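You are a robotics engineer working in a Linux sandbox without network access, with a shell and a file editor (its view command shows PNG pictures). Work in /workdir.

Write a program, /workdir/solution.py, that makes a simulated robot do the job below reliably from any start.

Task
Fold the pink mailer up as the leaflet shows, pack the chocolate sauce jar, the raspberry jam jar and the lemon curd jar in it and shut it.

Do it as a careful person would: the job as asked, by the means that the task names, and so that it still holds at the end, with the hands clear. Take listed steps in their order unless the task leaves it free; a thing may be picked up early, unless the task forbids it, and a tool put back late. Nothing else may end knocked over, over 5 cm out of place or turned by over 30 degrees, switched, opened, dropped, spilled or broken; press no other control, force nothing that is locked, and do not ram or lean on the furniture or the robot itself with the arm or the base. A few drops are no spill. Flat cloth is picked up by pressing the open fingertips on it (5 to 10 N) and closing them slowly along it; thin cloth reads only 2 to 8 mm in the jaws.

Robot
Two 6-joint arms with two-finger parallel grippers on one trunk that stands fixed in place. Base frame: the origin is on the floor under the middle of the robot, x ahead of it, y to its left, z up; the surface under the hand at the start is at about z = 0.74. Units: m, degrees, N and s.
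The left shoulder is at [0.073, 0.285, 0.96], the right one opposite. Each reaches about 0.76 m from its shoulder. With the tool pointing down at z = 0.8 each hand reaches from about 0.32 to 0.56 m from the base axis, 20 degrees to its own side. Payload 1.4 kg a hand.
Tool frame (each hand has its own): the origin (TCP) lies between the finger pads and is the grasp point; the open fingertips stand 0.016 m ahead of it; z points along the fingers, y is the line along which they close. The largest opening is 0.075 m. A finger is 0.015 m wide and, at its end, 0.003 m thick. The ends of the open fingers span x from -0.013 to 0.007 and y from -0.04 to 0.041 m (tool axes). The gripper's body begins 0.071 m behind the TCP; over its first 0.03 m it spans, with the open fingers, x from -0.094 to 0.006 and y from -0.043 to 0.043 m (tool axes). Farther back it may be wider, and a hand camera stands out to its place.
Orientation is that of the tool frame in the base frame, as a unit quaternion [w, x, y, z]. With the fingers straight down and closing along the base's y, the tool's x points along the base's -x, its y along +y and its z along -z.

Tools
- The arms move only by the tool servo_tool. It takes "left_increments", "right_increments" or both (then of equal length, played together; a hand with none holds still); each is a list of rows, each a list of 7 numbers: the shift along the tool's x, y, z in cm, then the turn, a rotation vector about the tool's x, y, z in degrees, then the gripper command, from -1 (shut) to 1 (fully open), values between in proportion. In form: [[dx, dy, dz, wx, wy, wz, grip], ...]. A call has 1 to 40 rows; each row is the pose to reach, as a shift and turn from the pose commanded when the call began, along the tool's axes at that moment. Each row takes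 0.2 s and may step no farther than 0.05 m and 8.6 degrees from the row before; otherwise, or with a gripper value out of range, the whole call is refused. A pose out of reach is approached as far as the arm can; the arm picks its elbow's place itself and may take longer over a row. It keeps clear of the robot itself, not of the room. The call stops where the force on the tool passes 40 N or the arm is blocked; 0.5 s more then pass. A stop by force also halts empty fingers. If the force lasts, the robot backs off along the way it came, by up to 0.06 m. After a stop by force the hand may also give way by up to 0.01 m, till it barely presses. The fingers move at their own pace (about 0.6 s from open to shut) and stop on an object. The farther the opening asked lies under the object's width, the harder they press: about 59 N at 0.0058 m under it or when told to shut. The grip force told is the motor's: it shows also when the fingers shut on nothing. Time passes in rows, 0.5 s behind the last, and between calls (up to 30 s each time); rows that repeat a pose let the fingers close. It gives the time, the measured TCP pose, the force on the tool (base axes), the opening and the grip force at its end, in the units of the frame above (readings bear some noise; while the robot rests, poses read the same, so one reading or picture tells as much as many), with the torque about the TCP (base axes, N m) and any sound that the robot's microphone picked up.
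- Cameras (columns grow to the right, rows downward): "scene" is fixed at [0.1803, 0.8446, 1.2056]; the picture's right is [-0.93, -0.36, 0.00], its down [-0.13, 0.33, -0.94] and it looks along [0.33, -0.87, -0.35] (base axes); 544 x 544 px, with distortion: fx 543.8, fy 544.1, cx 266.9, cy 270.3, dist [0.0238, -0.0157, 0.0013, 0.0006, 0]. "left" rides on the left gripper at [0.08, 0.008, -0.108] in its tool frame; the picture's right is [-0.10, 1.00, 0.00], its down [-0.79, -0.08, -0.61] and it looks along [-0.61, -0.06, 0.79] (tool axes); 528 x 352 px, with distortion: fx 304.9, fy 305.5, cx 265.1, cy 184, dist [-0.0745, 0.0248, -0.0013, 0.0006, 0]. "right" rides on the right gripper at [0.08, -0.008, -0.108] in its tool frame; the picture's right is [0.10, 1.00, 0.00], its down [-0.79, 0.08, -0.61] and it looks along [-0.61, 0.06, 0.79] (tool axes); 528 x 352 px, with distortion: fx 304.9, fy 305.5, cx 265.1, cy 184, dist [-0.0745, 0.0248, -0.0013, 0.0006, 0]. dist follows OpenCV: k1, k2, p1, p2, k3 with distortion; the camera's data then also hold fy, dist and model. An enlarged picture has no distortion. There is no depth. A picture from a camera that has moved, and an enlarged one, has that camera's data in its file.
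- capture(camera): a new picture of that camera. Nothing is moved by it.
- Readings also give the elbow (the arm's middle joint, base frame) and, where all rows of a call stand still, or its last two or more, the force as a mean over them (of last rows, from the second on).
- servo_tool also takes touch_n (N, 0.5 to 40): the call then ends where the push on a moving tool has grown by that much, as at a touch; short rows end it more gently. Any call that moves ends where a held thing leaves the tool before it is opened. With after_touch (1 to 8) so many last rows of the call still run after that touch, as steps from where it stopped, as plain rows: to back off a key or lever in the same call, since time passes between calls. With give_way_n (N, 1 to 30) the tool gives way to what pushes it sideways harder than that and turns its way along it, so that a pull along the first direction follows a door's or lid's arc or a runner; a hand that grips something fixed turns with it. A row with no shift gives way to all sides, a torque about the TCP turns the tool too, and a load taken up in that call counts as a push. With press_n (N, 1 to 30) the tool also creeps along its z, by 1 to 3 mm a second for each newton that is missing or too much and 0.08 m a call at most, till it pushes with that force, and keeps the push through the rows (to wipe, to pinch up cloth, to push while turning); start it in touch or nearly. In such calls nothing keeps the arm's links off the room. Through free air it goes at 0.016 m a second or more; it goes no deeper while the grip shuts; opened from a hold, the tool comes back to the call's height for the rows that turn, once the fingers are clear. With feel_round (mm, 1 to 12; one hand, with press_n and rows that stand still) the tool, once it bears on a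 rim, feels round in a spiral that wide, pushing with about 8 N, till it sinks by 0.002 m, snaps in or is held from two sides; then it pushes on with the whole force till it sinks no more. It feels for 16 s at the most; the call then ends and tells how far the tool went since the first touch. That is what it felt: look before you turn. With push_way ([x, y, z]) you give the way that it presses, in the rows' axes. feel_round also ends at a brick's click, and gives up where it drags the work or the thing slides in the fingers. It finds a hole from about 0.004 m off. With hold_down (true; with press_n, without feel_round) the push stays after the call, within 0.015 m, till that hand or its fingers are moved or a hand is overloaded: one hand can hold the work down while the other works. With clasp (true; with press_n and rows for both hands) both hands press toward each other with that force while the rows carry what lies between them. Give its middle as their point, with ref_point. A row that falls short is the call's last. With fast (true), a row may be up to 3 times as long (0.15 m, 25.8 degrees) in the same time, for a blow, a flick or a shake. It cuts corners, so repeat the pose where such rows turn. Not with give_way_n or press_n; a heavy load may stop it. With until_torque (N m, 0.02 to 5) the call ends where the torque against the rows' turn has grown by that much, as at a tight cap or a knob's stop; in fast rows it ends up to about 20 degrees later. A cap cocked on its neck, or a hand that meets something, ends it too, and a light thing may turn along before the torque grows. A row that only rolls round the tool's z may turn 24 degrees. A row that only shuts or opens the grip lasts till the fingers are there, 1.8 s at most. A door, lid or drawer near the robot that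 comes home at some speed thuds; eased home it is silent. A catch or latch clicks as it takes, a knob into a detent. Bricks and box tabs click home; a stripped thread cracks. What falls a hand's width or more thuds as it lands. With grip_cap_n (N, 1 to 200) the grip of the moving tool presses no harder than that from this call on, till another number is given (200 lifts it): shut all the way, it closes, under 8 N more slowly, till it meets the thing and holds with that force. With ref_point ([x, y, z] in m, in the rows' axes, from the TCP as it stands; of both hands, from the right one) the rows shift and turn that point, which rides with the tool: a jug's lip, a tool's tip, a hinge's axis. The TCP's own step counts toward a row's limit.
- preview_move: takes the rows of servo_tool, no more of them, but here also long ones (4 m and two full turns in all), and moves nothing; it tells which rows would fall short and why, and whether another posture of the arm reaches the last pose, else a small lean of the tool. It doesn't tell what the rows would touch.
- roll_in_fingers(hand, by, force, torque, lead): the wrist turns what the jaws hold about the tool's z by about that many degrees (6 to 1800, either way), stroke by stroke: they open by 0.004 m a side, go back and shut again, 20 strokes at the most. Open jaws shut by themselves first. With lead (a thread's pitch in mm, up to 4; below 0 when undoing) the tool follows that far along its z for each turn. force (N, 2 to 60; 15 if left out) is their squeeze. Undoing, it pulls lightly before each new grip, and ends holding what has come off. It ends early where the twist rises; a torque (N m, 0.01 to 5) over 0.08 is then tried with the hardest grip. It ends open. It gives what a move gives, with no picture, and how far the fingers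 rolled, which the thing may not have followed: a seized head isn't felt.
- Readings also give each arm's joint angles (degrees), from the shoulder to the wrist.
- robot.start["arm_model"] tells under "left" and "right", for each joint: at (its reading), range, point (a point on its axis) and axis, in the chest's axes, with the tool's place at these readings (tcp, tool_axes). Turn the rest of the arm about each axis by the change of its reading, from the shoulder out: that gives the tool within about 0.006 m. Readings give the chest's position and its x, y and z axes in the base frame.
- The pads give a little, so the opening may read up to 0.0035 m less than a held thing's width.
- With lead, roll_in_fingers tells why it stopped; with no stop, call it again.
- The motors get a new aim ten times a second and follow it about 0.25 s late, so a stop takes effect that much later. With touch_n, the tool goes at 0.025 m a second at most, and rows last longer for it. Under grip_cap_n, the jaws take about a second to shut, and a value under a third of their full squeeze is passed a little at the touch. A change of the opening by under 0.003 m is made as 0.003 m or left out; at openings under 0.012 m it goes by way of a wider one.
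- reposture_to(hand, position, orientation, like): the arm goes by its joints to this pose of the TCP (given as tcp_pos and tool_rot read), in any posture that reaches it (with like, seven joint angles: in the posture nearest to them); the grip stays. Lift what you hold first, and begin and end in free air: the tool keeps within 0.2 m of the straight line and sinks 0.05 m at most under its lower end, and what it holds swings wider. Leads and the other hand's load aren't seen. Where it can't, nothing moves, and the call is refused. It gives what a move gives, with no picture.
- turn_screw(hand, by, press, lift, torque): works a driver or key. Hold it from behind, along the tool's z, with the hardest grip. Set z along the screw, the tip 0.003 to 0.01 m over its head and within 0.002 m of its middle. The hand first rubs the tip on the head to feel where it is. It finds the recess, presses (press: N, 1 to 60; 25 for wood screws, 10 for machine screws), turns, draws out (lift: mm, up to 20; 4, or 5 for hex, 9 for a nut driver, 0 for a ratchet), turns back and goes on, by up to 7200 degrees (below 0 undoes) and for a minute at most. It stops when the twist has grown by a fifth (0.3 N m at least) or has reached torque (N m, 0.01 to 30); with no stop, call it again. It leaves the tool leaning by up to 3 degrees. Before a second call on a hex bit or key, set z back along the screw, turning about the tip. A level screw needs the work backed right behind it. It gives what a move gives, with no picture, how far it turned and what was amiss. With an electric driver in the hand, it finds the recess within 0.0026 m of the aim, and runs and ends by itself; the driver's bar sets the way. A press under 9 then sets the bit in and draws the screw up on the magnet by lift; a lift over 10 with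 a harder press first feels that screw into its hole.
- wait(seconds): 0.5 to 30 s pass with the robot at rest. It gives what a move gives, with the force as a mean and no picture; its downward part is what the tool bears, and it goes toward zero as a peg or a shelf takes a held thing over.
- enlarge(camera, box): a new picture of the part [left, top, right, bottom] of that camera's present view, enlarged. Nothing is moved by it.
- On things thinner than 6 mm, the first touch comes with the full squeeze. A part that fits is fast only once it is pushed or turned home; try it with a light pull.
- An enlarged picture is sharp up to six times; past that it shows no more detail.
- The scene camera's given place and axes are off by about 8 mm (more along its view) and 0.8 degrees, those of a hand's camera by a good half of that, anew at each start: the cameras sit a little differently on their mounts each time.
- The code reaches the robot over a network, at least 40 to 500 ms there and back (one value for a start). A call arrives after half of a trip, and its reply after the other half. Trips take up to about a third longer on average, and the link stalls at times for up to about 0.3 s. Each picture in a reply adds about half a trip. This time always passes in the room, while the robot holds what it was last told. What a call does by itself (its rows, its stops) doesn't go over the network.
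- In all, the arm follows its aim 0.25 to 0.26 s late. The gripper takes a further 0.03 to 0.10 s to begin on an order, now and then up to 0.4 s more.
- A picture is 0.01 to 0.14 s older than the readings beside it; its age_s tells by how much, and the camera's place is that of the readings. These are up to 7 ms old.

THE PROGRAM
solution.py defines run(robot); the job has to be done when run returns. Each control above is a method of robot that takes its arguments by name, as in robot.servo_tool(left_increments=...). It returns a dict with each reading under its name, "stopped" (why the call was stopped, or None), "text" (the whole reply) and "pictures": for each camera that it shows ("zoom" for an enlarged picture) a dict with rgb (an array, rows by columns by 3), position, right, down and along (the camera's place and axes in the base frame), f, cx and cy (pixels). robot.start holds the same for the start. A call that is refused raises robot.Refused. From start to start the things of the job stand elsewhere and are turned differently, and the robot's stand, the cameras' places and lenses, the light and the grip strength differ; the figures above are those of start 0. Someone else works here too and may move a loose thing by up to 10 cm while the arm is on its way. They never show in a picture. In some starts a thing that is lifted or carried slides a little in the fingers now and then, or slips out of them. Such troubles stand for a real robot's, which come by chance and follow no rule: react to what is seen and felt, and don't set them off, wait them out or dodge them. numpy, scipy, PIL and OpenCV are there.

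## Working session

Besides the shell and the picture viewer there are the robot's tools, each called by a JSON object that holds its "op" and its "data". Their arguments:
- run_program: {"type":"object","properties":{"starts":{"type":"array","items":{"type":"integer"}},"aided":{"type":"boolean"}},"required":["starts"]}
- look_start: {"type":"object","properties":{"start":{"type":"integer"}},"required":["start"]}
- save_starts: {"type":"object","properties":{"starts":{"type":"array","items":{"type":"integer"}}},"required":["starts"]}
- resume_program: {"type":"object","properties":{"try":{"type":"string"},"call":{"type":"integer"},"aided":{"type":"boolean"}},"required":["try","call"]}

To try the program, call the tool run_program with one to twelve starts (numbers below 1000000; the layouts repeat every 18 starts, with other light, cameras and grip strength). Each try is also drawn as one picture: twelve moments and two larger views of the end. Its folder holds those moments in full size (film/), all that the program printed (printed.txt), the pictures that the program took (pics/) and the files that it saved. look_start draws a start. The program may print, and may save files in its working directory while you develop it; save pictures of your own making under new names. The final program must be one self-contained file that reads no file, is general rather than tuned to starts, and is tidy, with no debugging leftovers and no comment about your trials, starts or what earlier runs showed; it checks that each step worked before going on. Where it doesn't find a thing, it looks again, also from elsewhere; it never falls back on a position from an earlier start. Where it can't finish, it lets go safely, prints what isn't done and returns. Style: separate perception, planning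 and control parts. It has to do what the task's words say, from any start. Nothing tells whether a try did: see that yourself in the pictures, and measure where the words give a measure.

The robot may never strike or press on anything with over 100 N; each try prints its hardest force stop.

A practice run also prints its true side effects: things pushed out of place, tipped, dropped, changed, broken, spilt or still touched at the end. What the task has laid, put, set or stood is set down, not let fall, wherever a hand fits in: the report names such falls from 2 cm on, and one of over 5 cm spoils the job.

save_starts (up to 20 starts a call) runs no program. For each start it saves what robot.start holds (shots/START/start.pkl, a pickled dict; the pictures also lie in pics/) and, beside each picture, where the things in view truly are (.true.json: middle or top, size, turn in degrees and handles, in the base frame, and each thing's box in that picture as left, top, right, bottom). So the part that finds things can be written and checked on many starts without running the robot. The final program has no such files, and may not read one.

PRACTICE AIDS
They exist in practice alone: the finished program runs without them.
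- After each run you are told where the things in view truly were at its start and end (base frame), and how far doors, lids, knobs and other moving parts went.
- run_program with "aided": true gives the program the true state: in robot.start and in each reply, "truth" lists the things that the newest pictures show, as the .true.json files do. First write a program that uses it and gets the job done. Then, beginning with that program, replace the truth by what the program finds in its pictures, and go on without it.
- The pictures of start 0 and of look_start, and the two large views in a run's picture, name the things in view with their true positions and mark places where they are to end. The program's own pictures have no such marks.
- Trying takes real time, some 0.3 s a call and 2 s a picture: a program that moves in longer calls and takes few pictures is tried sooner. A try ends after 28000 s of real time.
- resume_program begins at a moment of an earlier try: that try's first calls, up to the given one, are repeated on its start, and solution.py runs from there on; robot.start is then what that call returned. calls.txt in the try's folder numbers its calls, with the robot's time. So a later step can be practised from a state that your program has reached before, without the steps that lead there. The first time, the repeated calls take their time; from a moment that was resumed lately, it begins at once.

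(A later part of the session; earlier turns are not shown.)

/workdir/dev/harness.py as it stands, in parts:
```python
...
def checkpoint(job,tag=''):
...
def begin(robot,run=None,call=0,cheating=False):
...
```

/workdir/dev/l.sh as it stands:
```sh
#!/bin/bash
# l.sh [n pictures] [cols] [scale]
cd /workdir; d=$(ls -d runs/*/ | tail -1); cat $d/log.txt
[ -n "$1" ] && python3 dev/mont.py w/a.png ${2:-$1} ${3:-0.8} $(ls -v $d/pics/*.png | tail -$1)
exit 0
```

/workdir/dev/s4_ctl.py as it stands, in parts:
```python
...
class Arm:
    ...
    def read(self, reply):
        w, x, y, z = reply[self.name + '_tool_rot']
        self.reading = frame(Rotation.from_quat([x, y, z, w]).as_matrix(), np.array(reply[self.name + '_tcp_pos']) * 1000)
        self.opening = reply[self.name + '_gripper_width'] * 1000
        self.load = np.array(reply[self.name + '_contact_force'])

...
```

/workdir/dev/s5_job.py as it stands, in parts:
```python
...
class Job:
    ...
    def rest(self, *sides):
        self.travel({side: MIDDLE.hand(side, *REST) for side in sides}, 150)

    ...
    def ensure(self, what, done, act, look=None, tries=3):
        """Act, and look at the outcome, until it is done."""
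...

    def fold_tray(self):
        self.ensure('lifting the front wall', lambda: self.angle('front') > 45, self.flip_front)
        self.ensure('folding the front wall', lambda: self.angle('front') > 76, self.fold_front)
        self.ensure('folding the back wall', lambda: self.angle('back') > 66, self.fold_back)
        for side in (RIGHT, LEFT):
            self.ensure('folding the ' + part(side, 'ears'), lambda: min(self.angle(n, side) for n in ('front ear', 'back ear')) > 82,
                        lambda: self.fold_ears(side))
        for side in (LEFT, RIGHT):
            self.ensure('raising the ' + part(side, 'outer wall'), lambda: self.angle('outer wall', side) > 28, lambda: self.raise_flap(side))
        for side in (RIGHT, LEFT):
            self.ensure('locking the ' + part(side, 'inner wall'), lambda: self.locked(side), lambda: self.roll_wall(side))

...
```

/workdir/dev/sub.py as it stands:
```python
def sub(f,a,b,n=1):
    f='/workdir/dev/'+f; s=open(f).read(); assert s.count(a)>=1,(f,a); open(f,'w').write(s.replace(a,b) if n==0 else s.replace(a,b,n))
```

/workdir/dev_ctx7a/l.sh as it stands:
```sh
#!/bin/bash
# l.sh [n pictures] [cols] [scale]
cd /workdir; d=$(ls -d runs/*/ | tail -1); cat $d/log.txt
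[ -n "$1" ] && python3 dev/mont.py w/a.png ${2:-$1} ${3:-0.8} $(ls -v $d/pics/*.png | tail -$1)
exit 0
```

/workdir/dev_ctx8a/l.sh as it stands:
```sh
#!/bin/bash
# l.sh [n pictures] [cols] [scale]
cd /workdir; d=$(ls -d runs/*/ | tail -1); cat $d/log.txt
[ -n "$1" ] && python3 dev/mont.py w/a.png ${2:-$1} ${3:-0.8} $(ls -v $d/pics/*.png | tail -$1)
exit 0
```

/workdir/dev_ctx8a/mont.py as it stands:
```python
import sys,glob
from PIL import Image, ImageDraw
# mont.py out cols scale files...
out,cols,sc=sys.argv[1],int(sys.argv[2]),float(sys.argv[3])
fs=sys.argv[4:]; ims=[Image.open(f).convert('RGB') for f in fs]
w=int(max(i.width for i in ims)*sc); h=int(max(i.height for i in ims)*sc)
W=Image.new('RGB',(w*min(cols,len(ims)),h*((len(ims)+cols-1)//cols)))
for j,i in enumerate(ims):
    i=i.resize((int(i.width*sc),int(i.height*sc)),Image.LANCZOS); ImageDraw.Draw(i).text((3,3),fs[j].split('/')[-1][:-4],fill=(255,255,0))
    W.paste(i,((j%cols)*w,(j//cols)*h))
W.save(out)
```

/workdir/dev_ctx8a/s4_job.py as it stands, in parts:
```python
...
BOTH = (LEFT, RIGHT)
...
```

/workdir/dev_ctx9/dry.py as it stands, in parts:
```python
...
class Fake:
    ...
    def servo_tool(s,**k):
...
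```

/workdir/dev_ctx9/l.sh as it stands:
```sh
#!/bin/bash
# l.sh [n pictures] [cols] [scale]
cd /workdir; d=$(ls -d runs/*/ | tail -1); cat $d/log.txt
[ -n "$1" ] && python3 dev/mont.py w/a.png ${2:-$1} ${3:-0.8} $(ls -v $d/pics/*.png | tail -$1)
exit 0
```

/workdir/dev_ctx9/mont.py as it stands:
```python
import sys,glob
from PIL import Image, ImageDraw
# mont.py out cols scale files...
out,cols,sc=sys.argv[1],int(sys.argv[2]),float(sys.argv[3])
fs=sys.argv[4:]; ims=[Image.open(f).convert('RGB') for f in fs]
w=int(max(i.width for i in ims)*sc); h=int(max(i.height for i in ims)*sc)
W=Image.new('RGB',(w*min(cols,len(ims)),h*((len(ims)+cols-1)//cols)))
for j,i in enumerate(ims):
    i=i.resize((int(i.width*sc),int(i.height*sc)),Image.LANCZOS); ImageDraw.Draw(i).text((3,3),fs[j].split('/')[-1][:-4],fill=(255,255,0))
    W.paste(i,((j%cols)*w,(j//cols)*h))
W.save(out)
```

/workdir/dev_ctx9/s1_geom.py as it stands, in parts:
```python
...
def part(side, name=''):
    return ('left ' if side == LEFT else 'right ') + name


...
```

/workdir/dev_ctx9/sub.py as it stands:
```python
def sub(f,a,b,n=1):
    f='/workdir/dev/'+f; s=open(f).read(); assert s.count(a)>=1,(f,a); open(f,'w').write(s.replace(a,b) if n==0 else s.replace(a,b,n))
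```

{"op": "resume_program", "data": {"try": "061_start17", "call": 517, "aided": true}}

```text
start 17: the program ran to its end; ended at 1139 s after 168 calls; force stops 0; side effects: none; picture: runs/068_start17/film.png
truly, at the start (base frame, m): pink mailer middle [0.293, -0.003, 0.741], turned -59.0 degrees; chocolate sauce jar middle [0.574, -0.261, 0.759], turned -173.0 degrees; pink mailer inside top [0.296, -0.001, 0.743], turned -59.0 degrees; raspberry jam jar middle [0.471, 0.467, 0.759], turned -145.0 degrees; lemon curd jar middle [0.489, -0.231, 0.759], turned -58.0 degrees; pink mailer left outer wall middle [0.223, 0.113, 0.741], turned to -0.0 degrees (shut 90.0, open 0.0); pink mailer left wall top middle [0.205, 0.143, 0.741], turned to 0.0 degrees (shut 90.0, open 0.0); pink mailer left back ear middle [0.303, 0.149, 0.741], turned to 0.0 degrees (shut 90.0, open 0.0); pink mailer left inner wall middle [0.188, 0.172, 0.741], turned to 0.0 degrees (shut 90.0, open 0.0); pink mailer back wall middle [0.369, 0.043, 0.741], turned to -0.0 degrees (shut 90.0, open 0.0); pink mailer front wall middle [0.218, -0.048, 0.741], turned to 0.0 degrees (shut 90.0, open 0.0); pink mailer left lid wing middle [0.383, 0.186, 0.741], turned to 0.0 degrees (shut 90.0, open 0.0); pink mailer lid middle [0.442, 0.087, 0.741], turned to -0.0 degrees (shut 90.0, open 0.0); pink mailer right outer wall middle [0.362, -0.119, 0.741], turned to -0.0 degrees (shut 90.0, open 0.0); pink mailer right back ear middle [0.432, -0.065, 0.741], turned to 0.0 degrees (shut 90.0, open 0.0); pink mailer right front ear middle [0.283, -0.155, 0.741], turned to -0.0 degrees (shut 90.0, open 0.0)
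truly, at the end (base frame, m): pink mailer middle [0.255, 0.034, 0.741], turned -103.0 degrees; pink mailer inside top [0.259, 0.033, 0.743], turned -103.0 degrees; raspberry jam jar middle [0.471, 0.467, 0.759], turned -145.0 degrees; lemon curd jar middle [0.284, -0.324, 0.759], turned -173.0 degrees; pink mailer right lid wing middle [0.312, -0.098, 0.856], turned to 0.1 degrees (shut 90.0, open 0.0); pink mailer left lid wing middle [0.366, 0.126, 0.856], turned to 0.7 degrees (shut 90.0, open 0.0); pink mailer left inner wall middle [0.298, 0.212, 0.802], turned to 0.3 degrees (shut 90.0, open 0.0); pink mailer tuck flap middle [0.358, 0.009, 0.936], turned to 1.1 degrees (shut 90.0, open 0.0); pink mailer left wall top middle [0.292, 0.186, 0.782], turned to 0.2 degrees (shut 90.0, open 0.0); pink mailer lid middle [0.339, 0.014, 0.856], turned to 1.3 degrees (shut 90.0, open 0.0); pink mailer left back ear middle [0.318, 0.12, 0.777], turned to 93.5 degrees (shut 90.0, open 0.0); pink mailer right inner wall middle [0.214, -0.137, 0.812], turned to 1.1 degrees (shut 90.0, open 0.0); pink mailer left outer wall middle [0.285, 0.159, 0.761], turned to 37.0 degrees (shut 90.0, open 0.0); pink mailer right back ear middle [0.271, -0.072, 0.777], turned to 91.7 degrees (shut 90.0, open 0.0); pink mailer right wall top middle [0.22, -0.114, 0.787], turned to 1.0 degrees (shut 90.0, open 0.0); pink mailer left front ear middle [0.241, 0.141, 0.777], turned to 88.8 degrees (shut 90.0, open 0.0)
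truly, parts that move: pink mailer left outer wall turns from 90 (shut) to 0 (open) degrees: -0 at the start, -0 to 44.3 on the way, 37 at the end; pink mailer left wall top turns from 90 (shut) to 0 (open) degrees: 0 at the start, 0 to 1.2 on the way, 0.2 at the end; pink mailer left back ear turns from 90 (shut) to 0 (open) degrees: 0 at the start, 0 to 93.6 on the way, 93.5 at the end; pink mailer left inner wall turns from 90 (shut) to 0 (open) degrees: 0 at the start, 0 to 1.3 on the way, 0.3 at the end; pink mailer back wall turns from 90 (shut) to 0 (open) degrees: -0 at the start, -0 to 92.4 on the way, 74.9 at the end; pink mailer front wall turns from 90 (shut) to 0 (open) degrees: 0 at the start, 0 to 77.1 on the way, 76.3 at the end; pink mailer left lid wing turns from 90 (shut) to 0 (open) degrees: 0 at the start, 0 to 0.8 on the way, 0.7 at the end; pink mailer lid turns from 90 (shut) to 0 (open) degrees: -0 at the start, -0.5 to 6.4 on the way, 1.3 at the end
moving the mailer: a pose was out of reach
moving the mailer: a hand did not get to its place
moving the mailer: a hand did not get to its place
moving the mailer: a hand did not get to its place
moving the mailer: a hand did not get to its place
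moving the mailer: a hand did not get to its place
```

```bash
cd /workdir; dev/l.sh | grep -v "sweep\|roll \|ears " | cut -c1-170 | head -150
```

```text
-- folding the back wall 0
   glance 0.74 0.91 327 [-0.8 -1.1  0.1]
#525 hold l [-218   -3    1] miss [2 3 3] w69.8/0 F [ 1  2 15] (356 28 -88) low:37 back:62 front:77 row:43
#540 sprung r [-62 163 163] miss [ 0  1 -2] w0.0/45 F [-1 -3  0] (263 26 -108) low:37 back:75 front:76 row:42
   survey 0.66 0.96
== CK 551 folding the back wall t=934.5 (254 30 -105) low:37 back:75 front:76 row:42
   error [0.4 1.3 0.2] back+17 lfe+5 rfe-7 rbe-19
-- moving the mailer 0
#552  > left hand OOR: row 13 (row 13: the arm would meet the robot's body; short by 0.028 m and 0.0 degrees)
TROUBLE a pose was out of reach
   survey 0.85 0.98
== CK 565 moving the mailer t=969.5 (254 30 -105) low:37 back:75 front:76 row:42
   error [-1.4  0.3 -0.4] 
-- moving the mailer 1
#566  > left hand OOR: row 11 (row 11: the arm would meet the robot's body; short by 0.017 m and 0.0 degrees)
   glance 0.75 0.97 1355 [-0.9 -1.8  0.1]
#570  > left hand OOR: row 2 (row 2: the arm would meet the robot's body; short by 0.01 m and 0.0 degrees)
#572  > left hand OOR: row 1 (row 1: the arm would meet the robot's body; short by 0.013 m and 1.0 degrees)
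#574  > left hand OOR: row 1 (row 1: the arm would meet the robot's body; short by 0.014 m and 0.0 degrees)
#576  > left hand OOR: row 1 (row 1: the arm would meet the robot's body; short by 0.015 m and 0.0 degrees)
TROUBLE a hand did not get to its place
   survey 0.85 0.98
== CK 589 moving the mailer t=1012.0 (254 30 -105) low:37 back:75 front:76 row:42
   error [-1.4  0.2 -0.3] 
-- moving the mailer 2
#590  > left hand OOR: row 11 (row 11: the arm would meet the robot's body; short by 0.021 m and 0.0 degrees)
   glance 0.74 0.97 1364 [-1.2 -1.5 -0.1]
#594  > left hand OOR: row 2 (row 2: the arm would meet the robot's body; short by 0.008 m and 0.0 degrees)
#596  > left hand OOR: row 1 (row 1: the arm would meet the robot's body; short by 0.023 m and 1.0 degrees)
#598  > left hand OOR: row 1 (row 1: the arm would meet the robot's body; short by 0.014 m and 0.0 degrees)
#600  > left hand OOR: row 1 (row 1: the arm would meet the robot's body; short by 0.013 m and 0.0 degrees)
TROUBLE a hand did not get to its place
#602 STOP stopped in row 2 (left hand): the arm was blocked (hand on the robot's body); the commanded pose is now the measured one
release stopped in row 2 (left hand): the arm was blocked (hand on the robot's body); the commanded pose is now the measured one
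   survey 0.85 0.98
== CK 613 moving the mailer t=1042.6 (254 30 -105) low:37 back:75 front:76 row:42
   error [-1.4  0.1 -0.4] 
-- moving the mailer 3
#614  > left hand OOR: row 11 (row 11: the arm would meet the robot's body; short by 0.02 m and 0.0 degrees)
   glance 0.77 0.97 1361 [-0.2 -0.8  0.3]
#618  > left hand OOR: row 2 (row 2: the arm would meet the robot's body; short by 0.006 m and 0.0 degrees)
#620  > left hand OOR: row 1 (row 1: the arm would meet the robot's body; short by 0.02 m and 1.0 degrees)
#622  > left hand OOR: row 1 (row 1: the arm would meet the robot's body; short by 0.024 m and 0.0 degrees)
#624  > left hand OOR: row 1 (row 1: the arm would meet the robot's body; short by 0.023 m and 1.0 degrees)
TROUBLE a hand did not get to its place
   survey 0.85 0.98
== CK 637 moving the mailer t=1074.4 (254 30 -105) low:37 back:75 front:76 row:42
   error [-1.3 -0.1 -0.4] 
-- moving the mailer 4
#638  > left hand OOR: row 11 (row 11: the arm would meet the robot's body; short by 0.019 m and 0.0 degrees)
   glance 0.76 0.98 1366 [-1.4 -0.6  0.2]
#642  > left hand OOR: row 2 (row 2: the arm would meet the robot's body; short by 0.006 m and 0.0 degrees)
#644  > left hand OOR: row 1 (row 1: the arm would meet the robot's body; short by 0.022 m and 1.0 degrees)
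#646  > left hand OOR: row 1 (row 1: the arm would meet the robot's body; short by 0.015 m and 0.0 degrees)
#648  > left hand OOR: row 1 (row 1: the arm would meet the robot's body; short by 0.014 m and 0.0 degrees)
TROUBLE a hand did not get to its place
   survey 0.84 0.98
== CK 661 moving the mailer t=1106.4 (254 30 -105) low:37 back:75 front:76 row:42
   error [-1.5  0.3 -0.4] 
-- moving the mailer 5
#662  > left hand OOR: row 11 (row 11: the arm would meet the robot's body; short by 0.024 m and 0.0 degrees)
   glance 0.75 0.98 1351 [-0.2 -1.1  0.2]
#666  > left hand OOR: row 2 (row 2: the arm would meet the robot's body; short by 0.007 m and 0.0 degrees)
#668  > left hand OOR: row 1 (row 1: the arm would meet the robot's body; short by 0.022 m and 1.0 degrees)
#670  > left hand OOR: row 1 (row 1: the arm would meet the robot's body; short by 0.025 m and 1.0 degrees)
#672  > left hand OOR: row 1 (row 1: the arm would meet the robot's body; short by 0.013 m and 0.0 degrees)
TROUBLE a hand did not get to its place
   survey 0.85 0.98
== CK 685 moving the mailer t=1138.4 (254 30 -105) low:37 back:75 front:76 row:42
   error [-1.5 -0.1 -0.4] 
FAILED Unfinished('moving the mailer')
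```

```bash
cd /workdir && python3 - <<'EOF'
import sys; sys.path.insert(0,'/workdir/dev')
from sub import sub
sub('s5_job.py',"    def fold_tray(self):\n","    def fold_walls(self):\n")
sub('s5_job.py',"""        for side in (RIGHT, LEFT):
            self.ensure('folding the ' + part(side, 'ears')""","""
    def turn_in_ears(self):
        for side in (RIGHT, LEFT):
            self.ensure('folding the ' + part(side, 'ears')""")
sub('s5_job.py',"""        for side in (LEFT, RIGHT):
            self.ensure('raising the '""","""
    def fold_sides(self):
        for side in (LEFT, RIGHT):
            self.ensure('raising the '""")
s=open('dev/harness.py').read()
s+='''STAGES=['prepare','fold_walls','turn_in_ears','fold_sides','pack','close']
def go(job,first='prepare',last='close'):
    for name in STAGES[STAGES.index(first):STAGES.index(last)+1]: getattr(job,name)()
    if last=='close': job.rest(*BOTH); checkpoint(job,'end')
'''
open('dev/harness.py','w').write(s)
EOF
cat > dev/full.py <<'EOF'
import sys; sys.path.insert(0,'/workdir/dev')
from harness import *
@guarded
def run(robot):
    go(begin(robot))
EOF
cat > dev/r.sh <<'EOF'
#!/bin/bash
# r.sh run call first [last]
cat > /workdir/solution.py <<EOT
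import sys; sys.path.insert(0,'/workdir/dev')
from harness import *
@guarded
def run(robot):
    go(begin(robot,'$1',$2),'$3','${4:-close}')
EOT
EOF
chmod +x dev/r.sh; dev/r.sh 061_start17 517 fold_sides; grep -n "fold_tray" -r dev/*.py
```

```text
dev/dry.py:65:    else: print(tag); job.fold_tray(); job.pack(); job.close(); print(f.calls)
```

{"op": "resume_program", "data": {"try": "061_start17", "call": 517, "aided": true}}

```text
start 17: the program ran to its end; ended at 1571 s after 414 calls; force stops 0; side effects: none; picture: runs/069_start17/film.png
truly, at the start (base frame, m): pink mailer middle [0.293, -0.003, 0.741], turned -59.0 degrees; chocolate sauce jar middle [0.574, -0.261, 0.759], turned -173.0 degrees; pink mailer inside top [0.296, -0.001, 0.743], turned -59.0 degrees; raspberry jam jar middle [0.471, 0.467, 0.759], turned -145.0 degrees; lemon curd jar middle [0.489, -0.231, 0.759], turned -58.0 degrees; pink mailer left outer wall middle [0.223, 0.113, 0.741], turned to -0.0 degrees (shut 90.0, open 0.0); pink mailer left wall top middle [0.205, 0.143, 0.741], turned to 0.0 degrees (shut 90.0, open 0.0); pink mailer left back ear middle [0.303, 0.149, 0.741], turned to 0.0 degrees (shut 90.0, open 0.0); pink mailer left inner wall middle [0.188, 0.172, 0.741], turned to 0.0 degrees (shut 90.0, open 0.0); pink mailer back wall middle [0.369, 0.043, 0.741], turned to -0.0 degrees (shut 90.0, open 0.0); pink mailer front wall middle [0.218, -0.048, 0.741], turned to 0.0 degrees (shut 90.0, open 0.0); pink mailer left lid wing middle [0.383, 0.186, 0.741], turned to 0.0 degrees (shut 90.0, open 0.0); pink mailer lid middle [0.442, 0.087, 0.741], turned to -0.0 degrees (shut 90.0, open 0.0); pink mailer right outer wall middle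 [0.362, -0.119, 0.741], turned to -0.0 degrees (shut 90.0, open 0.0); pink mailer right back ear middle [0.432, -0.065, 0.741], turned to 0.0 degrees (shut 90.0, open 0.0); pink mailer right front ear middle [0.283, -0.155, 0.741], turned to -0.0 degrees (shut 90.0, open 0.0)
truly, at the end (base frame, m): pink mailer left wall top middle [0.356, 0.15, 0.805], turned to 89.0 degrees (shut 90.0, open 0.0); pink mailer left outer wall middle [0.356, 0.153, 0.773], turned to 89.6 degrees (shut 90.0, open 0.0); pink mailer left lid wing middle [0.356, 0.139, 0.779], turned to 97.5 degrees (shut 90.0, open 0.0); pink mailer left inner wall middle [0.356, 0.146, 0.774], turned to 90.3 degrees (shut 90.0, open 0.0); pink mailer right wall top middle [0.355, -0.05, 0.804], turned to 91.6 degrees (shut 90.0, open 0.0); pink mailer lid middle [0.356, 0.05, 0.802], turned to 91.2 degrees (shut 90.0, open 0.0); pink mailer right outer wall middle [0.355, -0.054, 0.773], turned to 89.6 degrees (shut 90.0, open 0.0); pink mailer right inner wall middle [0.355, -0.046, 0.773], turned to 87.7 degrees (shut 90.0, open 0.0); pink mailer right lid wing middle [0.356, -0.039, 0.779], turned to 97.7 degrees (shut 90.0, open 0.0); pink mailer front wall middle [0.298, 0.05, 0.773], turned to 89.2 degrees (shut 90.0, open 0.0); pink mailer tuck flap middle [0.301, 0.05, 0.772], turned to 88.4 degrees (shut 90.0, open 0.0); pink mailer back wall middle [0.411, 0.05, 0.773], turned to 91.2 degrees (shut 90.0, open 0.0); mailer leaflet middle [0.678, 0.431, 0.873], turned -93.0 degrees
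truly, parts that move: pink mailer left outer wall turns from 90 (shut) to 0 (open) degrees: -0 at the start, -0 to 90.4 on the way, 89.6 at the end; pink mailer left wall top turns from 90 (shut) to 0 (open) degrees: 0 at the start, -0.2 to 99.1 on the way, 89 at the end; pink mailer left back ear turns from 90 (shut) to 0 (open) degrees: 0 at the start, 0 to 108 on the way, 89.5 at the end; pink mailer left inner wall turns from 90 (shut) to 0 (open) degrees: 0 at the start, 0 to 110.4 on the way, 90.3 at the end; pink mailer back wall turns from 90 (shut) to 0 (open) degrees: -0 at the start, -0 to 91.2 on the way, 91.2 at the end; pink mailer front wall turns from 90 (shut) to 0 (open) degrees: 0 at the start, 0 to 90.6 on the way, 89.2 at the end; pink mailer left lid wing turns from 90 (shut) to 0 (open) degrees: 0 at the start, 0 to 172 on the way, 97.5 at the end; pink mailer lid turns from 90 (shut) to 0 (open) degrees: -0 at the start, -41.8 to 91.2 on the way, 91.2 at the end
```

```bash
cd /workdir; dev/l.sh | grep -v "sweep\|roll \|ears " | cut -c1-170 | head -150
```

```text
-- locking the right inner wall 0
   glance 0.77 0.99 1904 [-0.1  0.6 -0.3]
#550 tilted r [-91  14  18] miss [-7  7  5] w29.2/1 F [ 2  0 -1] (352 49 -90) low:32 lbe:102 back:85 front:86 row:89 rwt:94 riw:65 lfe:95
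#552 narrow r [-95  18  20] miss [-3  3  3] w17.3/5 F [0 0 0] (354 51 -89) low:32 lbe:105 back:85 front:86 row:89 rwt:76 riw:94 lfe:97
#553 palm r [-93  20  20] miss [-5  1 -5] w17.3/6 F [-2 -5  9] (354 51 -89) low:32 lbe:105 back:85 front:87 row:89 rwt:76 riw:94 lfe:97
#554 shut r [-95  20  20] miss [-3  1 -5] w8.6/43 F [ 1 -3  9] (354 53 -89) low:32 lbe:107 back:86 front:87 row:90 rwt:71 riw:109 lfe:99
#556 home r [-92  18  16] miss [-6  3 -4] w18.7/0 F [-2 -2 23] (354 53 -89) low:32 lbe:107 back:86 front:87 row:90 rwt:70 riw:109 lfe:100
#557 tilted r [-99  19  20] miss [1 2 3] w29.5/0 F [0 0 0] (354 53 -89) low:33 lbe:108 back:86 front:87 row:90 rwt:70 riw:109 lfe:100
#559 narrow r [-98  19  20] miss [0 2 3] w18.7/0 F [ 1  1 -1] (355 53 -89) low:32 lbe:107 back:86 front:87 row:90 rwt:70 riw:109 lfe:100
#560 palm r [-95  21  17] miss [-3  0 -2] w18.7/0 F [ 1 -1  7] (355 53 -89) low:32 lbe:107 back:86 front:87 row:90 rwt:70 riw:108 lfe:100
#561 shut r [-94  21  17] miss [-4  0 -2] w8.6/44 F [-1  0  9] (355 53 -89) low:32 lbe:108 back:86 front:87 row:90 rwt:71 riw:109 lfe:100
#563 home r [-89  20  17] miss [-9  1 -5] w18.4/0 F [ 0 -1 22] (355 53 -89) low:32 lbe:108 back:86 front:88 row:90 rwt:70 riw:109 lfe:100
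#564 tilted r [-99  20  21] miss [1 1 2] w29.5/0 F [ 1 -1  0] (355 53 -89) low:32 lbe:108 back:86 front:88 row:90 rwt:70 riw:109 lfe:100
#566 narrow r [-98  20  21] miss [0 1 2] w18.4/0 F [ 0  0 -1] (355 53 -89) low:32 lbe:108 back:86 front:88 row:90 rwt:70 riw:109 lfe:100
#567 palm r [-97  21  17] miss [-1  0 -2] w18.4/0 F [ 0 -1  5] (355 53 -89) low:32 lbe:108 back:86 front:88 row:90 rwt:70 riw:108 lfe:100
#568 shut r [-96  21  17] miss [-2  0 -2] w8.6/44 F [ 1 -2  7] (354 53 -89) low:32 lbe:108 back:86 front:88 row:90 rwt:73 riw:107 lfe:100
#570  > heard: click, click
#570 home r [-91  20  14] miss [-7  1 -2] w18.4/0 F [ 1 -1 21] (354 53 -89) low:32 lbe:108 back:86 front:88 row:90 rwt:90 riw:90 lfe:100
   survey 0.80 0.98
== CK 583 locking the right inner wall t=1000.5 (354 53 -89) low:34 back:87 front:88 row:90 rwt:90 riw:89
   error [-1.6 -0.4  0.3] rfe+6 rbe+4
-- locking the left inner wall 0
   glance 0.76 0.97 1229 [-0.4  1.5 -0.2]
#588 pinched front wall r [-61 -56  36] miss [-1 -1 -1] w2.2/59 F [0 1 0] (355 54 -89) low:34 back:88 front:89 row:90 rwt:90 riw:90
#612 tilted l [-92  15  20] miss [-6  6  3] w29.2/1 F [1 0 0] (356 53 -89) lwt:98 liw:58
#614 narrow l [-96  18  22] miss [-2  3  1] w19.1/0 F [ 0 -1 -1] (358 52 -90) lwt:80
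#615 palm l [-95  24  19] miss [-3 -3 -4] w19.4/3 F [-1 -1  5] (358 52 -90) lwt:81
#616 shut l [-98  23  18] miss [ 0 -2 -3] w8.6/50 F [-1 -2  5] (358 51 -90) low:90 lwt:70 liw:110 back:88 front:89 row:90 rwt:90 riw:90
#618  > left hand OOR: row 15 (row 15: the arm would meet the robot's body; short by 0.005 m and 1.0 degrees)
#619 home l [-102   18   17] miss [ 4  3 -5] w18.7/0 F [ 1  0 -2] (358 51 -90) low:90 lwt:70 liw:109 back:88 front:89 row:90 rwt:90 riw:90
#620 tilted l [-99  20  21] miss [1 1 2] w29.5/0 F [0 0 0] (358 51 -90) low:90 lwt:70 liw:109 back:88 front:89 row:90 rwt:90 riw:90
#622 narrow l [-99  20  21] miss [1 1 2] w18.7/0 F [ 0  0 -1] (358 51 -90) low:90 lwt:70 liw:109 back:88 front:89 row:90 rwt:90 riw:90
#623 palm l [-97  21  15] miss [-1  0  0] w18.4/0 F [0 1 6] (358 51 -90) low:90 lwt:70 liw:109 back:88 front:89 row:90 rwt:90 riw:90
#624 shut l [-99  20  15] miss [1 1 0] w8.6/43 F [1 0 7] (358 52 -90) lwt:78 liw:102
#625  > heard: click, click
#626  > left hand OOR: row 13 (row 13: the arm would meet the robot's body; short by 0.006 m and 1.0 degrees)
#627 home l [-100   16   14] miss [ 2  5 -2] w18.7/0 F [ 0  1 -2] (358 52 -90) 
#628  > left hand OOR: row 3 (row 3: the arm would meet the robot's body; short by 0.013 m and 2.0 degrees)
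   survey 0.79 0.98
== CK 642 locking the left inner wall t=1096.5 (355 46 -88) 
   error [-1.7 -0.6  0.2] lbe+5 rfe+7 rbe+4
-- opening the lid 0
   glance 0.77 0.97 1214 [-0.3  2.4 -0.1]
#647 pinched front wall r [-61 -57  35] miss [-1  1  0] w2.2/59 F [0 0 0] (355 46 -88) 
#657 sprung l [-70  66 148] miss [0 1 1] w0.0/42 F [ 1  1 -1] (356 46 -88) lid:-20
   survey 0.80 0.98
== CK 670 opening the lid t=1143.0 (351 36 -87) lid:-19
   error [-1.1 -0.1 -0.4] lbe+5 rfe+9 rbe+4
   jar raspberry jam jar 0.58 [474. 457.]
   jar chocolate sauce jar 0.49 [ 436. -341.]
   jar lemon curd jar 0.67 [ 273. -331.]
-- packing the raspberry jam jar 0
   jar raspberry jam jar 0.33 [474. 459.]
#684 took raspberry jam jar l [-416  147   21] miss [0 0 3] w42.8/29 F [-1  0 -1] (351 36 -87) lid:-19
#692 set raspberry jam jar l [-57   1  27] miss [4 6 0] w42.8/28 F [ 0 -1  3] (351 36 -87) lid:-19
   jar raspberry jam jar 0.74 [349.9  85.6]
   jar chocolate sauce jar 0.24 [319.9 -75.4]
   jar lemon curd jar 0.00 None
   survey 0.79 0.98
   jar chocolate sauce jar 0.49 [ 438. -342.]
   jar lemon curd jar 0.68 [ 272. -330.]
== CK 714 packing the raspberry jam jar t=1215.2 (351 36 -87) lid:-19
   error [-1.1  0.2 -0.4] lbe+5 rfe+10 rbe+4
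   jars choc [ 438. -342.] lemo [ 272. -330.] rasp in [-49.6   2.7] | true rasp [350.5  90.7] t0 choc [ 438.9 -339.8] t0 lemo [ 273.1 -328.3] t0
-- packing the lemon curd jar 0
   jar lemon curd jar 0.52 [ 269. -334.]
#719 took lemon curd jar r [-366 -100   23] miss [1 0 1] w42.5/28 F [0 1 0] (351 36 -87) lid:-19
#726 set lemon curd jar r [ -6 -10  27] miss [4 3 0] w42.5/28 F [-1  0  4] (351 36 -87) lid:-19
   jar raspberry jam jar 0.74 [348.9  85.9]
   jar chocolate sauce jar 0.21 [318.9 -76.1]
   jar lemon curd jar 0.76 [340.9  18.9]
   survey 0.80 0.98
   jar chocolate sauce jar 0.50 [ 437. -341.]
== CK 748 packing the lemon curd jar t=1275.2 (350 36 -88) lid:-19
   error [-1.1 -0.   0.2] lbe+6 rfe+11 rbe+4
   jars choc [ 437. -341.] rasp in [-50.2   2.3] lemo in [16.4 -8.8] | true rasp [349.5  90.8] t0 choc [ 438.9 -339.8] t0 lemo [341.7  24. ] t0
-- packing the chocolate sauce jar 0
   jar chocolate sauce jar 0.33 [ 437. -343.]
#754 took chocolate sauce jar r [-383   70   24] miss [0 1 0] w42.5/27 F [ 0 -1  0] (350 36 -88) lid:-19
#763 set chocolate sauce jar r [-58  11  32] miss [-7 -1 -5] w42.5/27 F [2 0 4] (350 36 -88) lid:-19
   jar raspberry jam jar 0.74 [350.9  83.7]
   jar chocolate sauce jar 0.57 [359.9 -33.3]
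   jar lemon curd jar 0.73 [344.9  31.7]
   survey 0.83 0.98
== CK 777 packing the chocolate sauce jar t=1326.8 (353 35 -87) lid:-19
   error [-1.3 -0.6  0.5] lbe+6 rfe+11 rbe+4
   jars rasp in [-49.6   2.7] choc in [67.8  3.6] lemo in [ 1.9 -6.9] | true rasp [351.4  88.7] t0 choc [361.3 -26.6] t0 lemo [344.6  22.9] t0
-- folding the left wing 0
   glance 0.74 0.88 314 [2.3 0.5 0. ]
#782 pinched tuck r [-46 102 187] miss [-1  3 -1] w2.2/59 F [ 0 -1  3] (359 34 -86) lid:-18 tuck:22
#799 sprung l [-105   43  128] miss [1 1 0] w0.0/45 F [-1 -2 -1] (363 36 -87) lW:98 lid:-14 tuck:18
   survey 0.85 0.98
== CK 812 folding the left wing t=1377.3 (363 35 -88) lW:98 lid:-15 tuck:8
   error [-1.8 -0.5  0.7] lbe+5 rfe+11 rbe+4
-- folding the right wing 0
   glance 0.77 0.86 264 [ 1.3 -0.  -0.3]
#818 pinched tuck l [-47  86 189] miss [0 1 0] w2.2/59 F [0 0 1] (366 36 -88) lW:98 lid:-14 tuck:17
#834 sprung r [-104   37  128] miss [ 0  0 -2] w0.0/46 F [ 0 -1  0] (368 35 -87) lW:98 lid:-13 tuck:16 rW:98
   survey 0.86 0.98
== CK 847 folding the right wing t=1429.3 (368 36 -86) lW:98 lid:-15 tuck:8 rW:98
   error [-1.8 -0.  -0.1] lbe+5 rfe+11 rbe+4
-- folding the tuck 0
   glance 0.80 0.88 331 [ 1.1 -0.4 -0.3]
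#853 pinched tuck l [-47  83 189] miss [0 3 1] w2.2/59 F [-1 -2  2] (370 36 -87) lW:98 lid:-13 tuck:16 rW:98
#858 tuck l [-46  78 171] miss [-1  0 -1] w2.2/59 F [1 0 4] (369 37 -87) lW:98 lid:-20 tuck:96 rW:98
   survey 0.87 0.97
== CK 870 folding the tuck t=1467.4 (370 35 -87) lW:98 lid:-15 tuck:48 rW:98
   error [-2.1 -0.1  0.3] lbe+5 rfe+11 rbe+4
-- shutting the lid 0
-- moving the mailer 0
   glance 0.75 0.96 967 [0.5 1.7 0. ]
#876 pinched front wall r [-51 -55  34] miss [0 0 1] w2.2/59 F [0 0 0] (370 35 -87) lW:98 lid:-15 tuck:48 rW:98
   survey 0.85 0.97
== CK 888 moving the mailer t=1496.1 (353 44 -91) lW:98 lid:-15 tuck:48 rW:98
   error [-1.3 -0.7 -0.2] lbe+5 rfe+11 rbe+4
   glance 0.73 0.87 338 [ 1.7  2.5 -0.1]
#899 lowered l [-13 -61 126] miss [ 1  0 -1] w74.5/0 F [ 0 -1  1] (354 44 -91) lW:98 lid:46 tuck:68 rW:98
#906 tuck 90 l [-15 -55 106] miss [3 0 2] w56.2/1 F [ 0 -3  2] (354 44 -92) lW:98 lid:49 tuck:89 rW:98
#908 tuck 111 l [-15 -42  99] miss [3 0 1] w45.4/5 F [-1 -4  3] (354 44 -92) lW:98 lid:48 tuck:112 rW:98
#910 lid 56 l [-14 -43  83] miss [2 2 2] w41.0/10 F [-1 -3  1] (354 44 -92) lW:98 lid:57 tuck:116 rW:98
#911 lid 62 l [-15 -45  73] miss [2 2 3] w41.0/8 F [-1 -2  2] (354 44 -92) lW:98 lid:63 tuck:116 rW:98
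#912 lid 68 l [-14 -46  62] miss [2 3 3] w40.7/7 F [ 0 -1  3] (354 44 -92) lW:98 lid:70 tuck:116 rW:98
#914 press 73 l [-12 -17  88] miss [0 0 1] w42.8/0 F [-2  0  1] (354 44 -92) lW:98 lid:73 tuck:102 rW:98
#916 press 82 l [-10 -14  78] miss [-2 -6 -1] w58.0/1 F [-1  0  2] (354 44 -92) lW:98 lid:81 tuck:97 rW:98
#918 press 92 l [ -9 -13  66] miss [-3 -7 -2] w61.9/0 F [0 0 9] (354 44 -92) lW:98 lid:91 tuck:88 rW:98
   survey 0.83 0.97
== CK 930 shutting the lid t=1565.4 (354 44 -92) lW:98 lid:91 tuck:88 rW:98
   error [-0.7 -0.4 -0.2] lbe+5 rfe+11 rbe+4
== CK 931 end t=1571.0 (354 44 -92) lW:98 lid:91 tuck:88 rW:98
   error [-0.7 -0.4 -0.2] lbe+5 rfe+11 rbe+4
```

```bash
cd /workdir && for d in runs/057_* runs/058_* runs/06[0-9]_*; do echo "$d first: $(ls -tr --time-style=+%H:%M:%S -l $d | sed -n 2p | awk '{print $6,$7}') last: $(ls -t --time-style=+%H:%M:%S -l $d | sed -n 2p | awk '{print $6,$7}') calls $(wc -l < $d/calls.txt) pics $(ls $d/pics/*.png 2>/dev/null| wc -l)"; done; ls -l --time-style=+%H:%M:%S -tr runs/069_start17 | awk '{print $6,$7}' | grep -v shots | tr '\n' ' '; ls -l --time-style=+%H:%M:%S solution.py; nproc; uptime
```

```text
runs/057_start1 first: 00:00:00 film.png last: 12:01:42 film calls 254 pics 53
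runs/057_start10 first: 00:00:00 film.png last: 11:55:08 film calls 166 pics 51
runs/057_start14 first: 00:00:00 film.png last: 12:22:41 film calls 646 pics 91
runs/057_start17 first: 00:00:00 film.png last: 12:00:00 film calls 224 pics 59
runs/058_start14 first: 00:00:00 film.png last: 13:03:03 film calls 575 pics 10
runs/060_start10 first: 00:00:00 film.png last: 13:29:57 film calls 232 pics 63
runs/060_start17 first: 00:00:00 film.png last: 13:31:13 film calls 268 pics 68
runs/061_start10 first: 00:00:00 film.png last: 13:58:05 film calls 413 pics 91
runs/061_start17 first: 00:00:00 film.png last: 14:19:01 film calls 699 pics 118
runs/062_start17 first: 00:00:00 film.png last: 14:58:51 film calls 658 pics 11
runs/063_start17 first: 00:00:00 film.png last: 15:06:32 film calls 563 pics 2
runs/064_start17 first: 00:00:00 film.png last: 15:14:54 film calls 571 pics 3
runs/065_start17 first: 00:00:00 film.png last: 15:27:09 film calls 563 pics 3
runs/066_start17 first: 00:00:00 film.png last: 15:32:44 film calls 559 pics 0
runs/067_start17 first: 00:00:00 film.png last: 15:36:26 film calls 562 pics 0
runs/068_start17 first: 00:00:00 film.png last: 15:46:19 film calls 685 pics 35
runs/069_start17 first: 00:00:00 film.png last: 16:19:38 film calls 931 pics 74
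  00:00:00 film.png 00:00:00 calls.txt 15:47:09 solution.py 15:47:09 printed.txt 15:53:13 ck_583.pkl 15:58:55 ck_642.pkl 16:00:21 ck_670.pkl 16:01:54 ck_714.pkl 16:04:04 ck_748.pkl 16:05:59 ck_777.pkl 16:08:59 ck_812.pkl 16:11:51 ck_847.pkl 16:13:43 ck_870.pkl 16:14:50 ck_888.pkl 16:17:47 pics 16:17:49 ck_930.pkl 16:17:58 log.txt 16:17:58 ck_931.pkl 16:19:38 film -rw-r--r-- 1 agent agent 153 15:46:54 solution.py
2
 16:20:10 up 10:09,  0 users,  load average: 0.12, 0.06, 0.01
```

View /workdir/runs/069_start17/film.png

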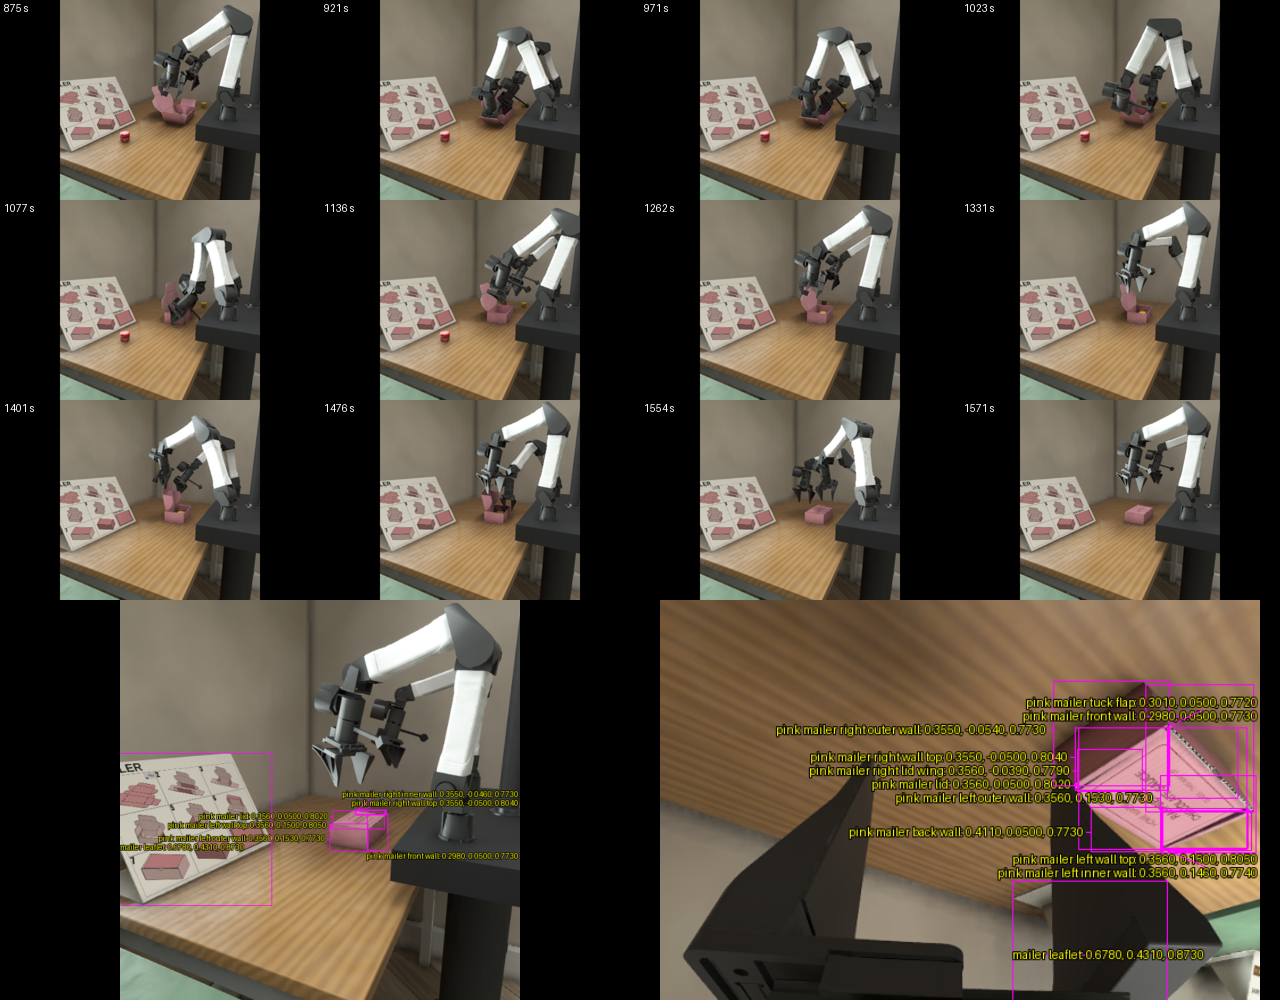

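```bash
cd /workdir && cat > solution.py <<'EOF'
import time
def run(robot):
    t0=time.time()
    for k in range(4):
        robot.servo_tool(left_increments=[[0,0,(-1)**(k+1)*i*.1,0,0,0,1] for i in range(1,26)])
    open('log.txt','w').write('%.0f %.0f\n'%(t0%10000,time.time()-t0))
EOF
for r in 061_start10 061_start17; do echo $r; sed -n '/folding the back wall 0/,/CK.*back wall/p' runs/$r/log.txt | cut -c1-150 | head -24; done; cat dev/dry.py
```

```text
061_start10
-- folding the back wall 0
   glance 0.79 0.97 1118 [-1.8  1.2  0.1]
#188 pinched front wall r [-50 -60  34] miss [-1 -1  0] w2.1/56 F [-1  0  0] (361 -43 -117) front:81
#196 hold l [-61 103   5] miss [-2  0  0] w0.0/41 F [ 0  0 14] (319 -19 -110) front:87
#197 sweep r [-49 -52  56] miss [-2  3  1] w2.1/56 F [ 2 -1 -2] (319 -18 -110 tilt11) back:11 front:87
#199 sweep r [-50 -24  96] miss [-1  4 -1] w2.1/55 F [ 2 -5  0] (320 -19 -110 tilt32) back:27 lid:6 front:88
#201 sweep r [-50  -3 110] miss [-1  3 -2] w2.1/56 F [ 3 -4  1] (335 -25 -110 tilt45) back:41 lid:4 front:88
#202 sprung r [-49 -43  72] miss [-2  2  0] w2.1/56 F [-2 -1  1] (319 -20 -110 tilt20) back:20 front:87
#214 hold l [-216    2    3] miss [ 1 -2  2] w69.7/0 F [ 1  2 17] (323 -22 -111) back:14 front:75
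#220 sweep r [-61 236  81] miss [-3  1  1] w0.0/40 F [ 0  2 -1] (324 -20 -111 tilt9) low:2 lwt:4 liw:3 back:22 lid:2 front:75
#222 sweep r [-62 138 175] miss [0 0 1] w0.0/40 F [-1  2 -1] (317 -19 -113 tilt9) low:2 lwt:3 liw:3 back:58 lid:9 front:75
#224 sweep r [-60  14 189] miss [-2  1 -2] w0.0/40 F [-1 -1 -1] (315 -20 -113) back:97 lid:8 front:75
#226 sweep r [-62   4 125] miss [0 3 1] w0.0/41 F [-3  0  1] (315 -20 -113) back:108 lid:6 front:75
#228 sweep r [-64  20  57] miss [  2  21 -11] w0.0/40 F [-1 -1  6] (315 -20 -113) back:121 front:75
#230 sweep r [-63  37  34] miss [  1 -15   2] w0.0/40 F [1 5 2] (314 -19 -113) back:115 front:75
#232 sweep r [-59  25  28] miss [ -3 -11  -1] w0.0/40 F [-2  2  4] (305 -15 -115) back:121 front:75
#234 sweep r [-58  15  28] miss [-4 -2 -1] w0.0/41 F [-1  3  3] (302 -14 -116) back:128 front:74
#235 sprung r [-67 162 159] miss [5 2 2] w0.0/40 F [-1 -2  0] (301 -14 -116) back:66 front:74
   survey 0.85 0.98
== CK 246 folding the back wall t=424.3 (301 -14 -116) back:66 front:74
061_start17
-- folding the back wall 0
   glance 0.83 0.97 1080 [ 0.2  1.6 -0.1]
#249 pinched front wall r [-49 -59  34] miss [-2 -2  0] w2.2/59 F [-2 -1 -1] (359 -36 -120) front:82
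#258 hold l [-62 105   8] miss [-2 -2 -3] w0.0/45 F [ 0  0 15] (321 -22 -111) front:87
#259 sweep r [-49 -48  58] miss [-2 -1  0] w2.2/59 F [-1 -1 -2] (321 -22 -111 tilt12) back:11 front:86
#261 sweep r [-51 -18  93] miss [ 0 -1  1] w2.2/59 F [-1 -1 -2] (323 -24 -110 tilt33) back:30 front:87 lid:2
#263 sweep r [-51   2 107] miss [ 0 -2  1] w2.2/59 F [-1 -1 -1] (337 -29 -110 tilt44) back:42 front:88 lid:2
#264 sprung r [-50 -39  73] miss [-1 -1 -1] w2.2/59 F [1 2 0] (322 -22 -110 tilt20) back:19 front:86
#273 hold l [-215    0    5] miss [0 0 0] w70.2/0 F [ 1  1 18] (320 -21 -111) back:16 front:75
#278 sweep r [-62 239  81] miss [-2 -2  0] w0.0/43 F [0 0 0] (320 -20 -111 tilt9) low:2 lwt:3 liw:3 back:23 front:75 lid:2
#280 sweep r [-63 144 179] miss [ 1 -6 -3] w0.0/43 F [0 5 1] (320 -20 -111 tilt8) low:2 lwt:3 liw:2 back:57 front:75 lid:10
#282 sweep r [-62  11 187] miss [ 0  4 -1] w0.0/44 F [-1  0 -1] (320 -21 -111) back:101 front:75 lid:8
#284 sweep r [-62   4 126] miss [0 3 0] w0.0/44 F [-2 -1  0] (320 -21 -111) back:111 front:75 lid:7
#286 sweep r [-64  23  54] miss [ 2 18 -8] w0.0/43 F [0 0 5] (320 -21 -111) back:126 front:75
#288 sweep r [-66  11  45] miss [ 4 10 -8] w0.0/43 F [-1 -2 12] (320 -21 -111) lbe:-4 back:139 front:75 rbe:-4
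#290 sweep r [-49  45  21] miss [-13 -31   6] w0.0/43 F [0 2 5] (320 -21 -111) back:132 front:75
#292 sweep r [-54  26  24] miss [ -8 -12   3] w0.0/43 F [1 4 3] (308 -18 -114) back:133 front:75
#293 sprung r [-61 160 161] miss [-1  4  0] w0.0/43 F [-1 -2  1] (307 -17 -114) back:74 front:75
   survey 0.82 0.98
== CK 304 folding the back wall t=536.6 (307 -17 -114) back:74 front:75
"""Development only: run the job on an ideal robot, and tell how near each step comes to the limits."""
import sys; sys.path.insert(0,'/workdir/dev')
from harness import *
import coll, json, glob
class Fake:
    class Refused(Exception): pass
    def __init__(s,start):
        s.start=pickle.load(open(f'/workdir/shots/{start}/start.pkl','rb')); s.rows=[]; s.job=None
        s.things={t['name']:t for f in glob.glob(f'/workdir/shots/{start}/pics/*.true.json') for t in json.load(open(f))['things']}
        s.pose={side:Arm(side,s.start).reading for side in BOTH}; s.jaw={side:75 for side in BOTH}
    def reply(s):
        r=dict(stopped=None,text='',time=0)
        for side in BOTH:
            n=part(side).strip(); x,y,z,w=Rotation.from_matrix(s.pose[side][:3,:3]).as_quat()
            jar=any(norm(s.pose[side][:2,3]-p)<12 for p in s.job.jars.values()) and s.pose[side][2,3]<TABLE+35 or s.job.rig.arms[side].laden
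            r.update({n+'_tool_rot':[w,x,y,z],n+'_tcp_pos':s.pose[side][:3,3]/1000,n+'_gripper_width':max(s.jaw[side],42 if jar else 2)/1000,n+'_contact_force':[0,0,0],n+'_grasp_force':0})
        return r
    def servo_tool(s,**k):
        base=dict(s.pose); n=len(k.get('left_increments') or k['right_increments']); assert n<=40
        for i in range(n):
            for side in BOTH:
                rows=k.get(part(side).strip()+'_increments')
                if rows:
                    p=nudge(base[side],np.array(rows[i][:6])*(10,10,10,1,1,1)); d=difference(s.pose[side],p); assert norm(d[:3])<50 and norm(d[3:])<8.6,d
                    s.pose[side]=p; s.jaw[side]=(rows[i][6]+1)*37.5
            s.rows.append((dict(s.pose),dict(s.jaw)))
        s.calls=getattr(s,'calls',0)+1
        return s.reply()
def summary(f,tag):
    rows=f.rows[::2]+f.rows[-1:]; out=[]
    for side in BOTH:
        P=[hand_points(side,p[side],j[side]) for p,j in rows]; cf=min(comfort(side,p[side]) for p,j in rows); A=np.concatenate(P)
        gd=np.maximum(A[:,0]-155,A[:,2]-855).min()
        lf=np.maximum(550+.65*(A[:,2]-740)-A[:,0],45-A[:,1]).min()
        jar=min([np.hypot(np.maximum(norm(A[:,:2]-j)-22,0),np.maximum(A[:,2]-779,0)).min() for j in f.job.jars.values()],default=99)
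        out.append('jar%3d cf%3d gd%4d leaf%4d y%5d'%(jar,cf,gd,lf,(A[:,1]*-side).max()*-side))
    g=min(coll.gap(p[LEFT],p[RIGHT])[0] for p,j in rows)
    print('%-34s'%tag,' | '.join(out),'gap',g,'rows',len(f.rows)); f.rows=[]
def dry(start):
    f=Fake(start); job=f.job=Job(f)
    s4_ctl.Arm.learn=lambda *a:None; Rig.settle=lambda *a,**k:None; Rig.look=lambda *a:None
    m=f.things['pink mailer']; job.mailer=Mailer((m['centre'][0]*1000,m['centre'][1]*1000,m['yaw']))
    job.jars={n:np.array(f.things[n]['centre'][:2])*1000 for n in JARS}
    s5_job.checkpoint=lambda job,tag:summary(f,tag)
    Job.survey=lambda s:s.look_from(lookout(s.mailer),LOOKOUTS)
    Job.find_jars=lambda s:s.look_from(MIDDLE,JAR_LOOKOUTS[0])
    Job.approach=Job.travel; s5_job.find_jar=lambda v,n,p,*a:p
    def check(s):
        s.look_from(lookout(s.mailer),[INSIDE_VIEW]); s.survey()
        for n,p in list(s.jars.items()):
            q=s.mailer.local(LEFT,(*p,TABLE))[:2]
            if (abs(q)<(82,42)).all(): s.packed[n]=q; del s.jars[n]
    Job.check_packing=check
    return f,job
if __name__=='__main__':
  for st in sys.argv[1:]:
    f,job=dry(int(st)); job.rest(*BOTH); f.rows=[]
    if len(sys.argv)>2: s5_job.checkpoint=lambda *a:None
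    before=dict(job.jars)
    job.ensure('making room', lambda: not job.in_the_way(), job.park_jar, job.find_jars, 6)
    tag=st+' '+' '.join('%d,%d'%tuple(job.jars[n])+'*'*int(norm(job.jars[n]-before[n])>1) for n in JARS)
    if len(sys.argv)>2:
        job.bring(SLANTED,(9,12,4)); summary(f,tag)
        job.mailer=HOME.but({part(s,n):90 for s in BOTH for n in SIDE_CREASES+('front ear','back ear')}|dict(front=90,back=90,lid=-21)); job.survey(); f.rows=[]; job.pack(); summary(f,'   pack')
    else: print(tag); job.fold_tray(); job.pack(); job.close(); print(f.calls)
```

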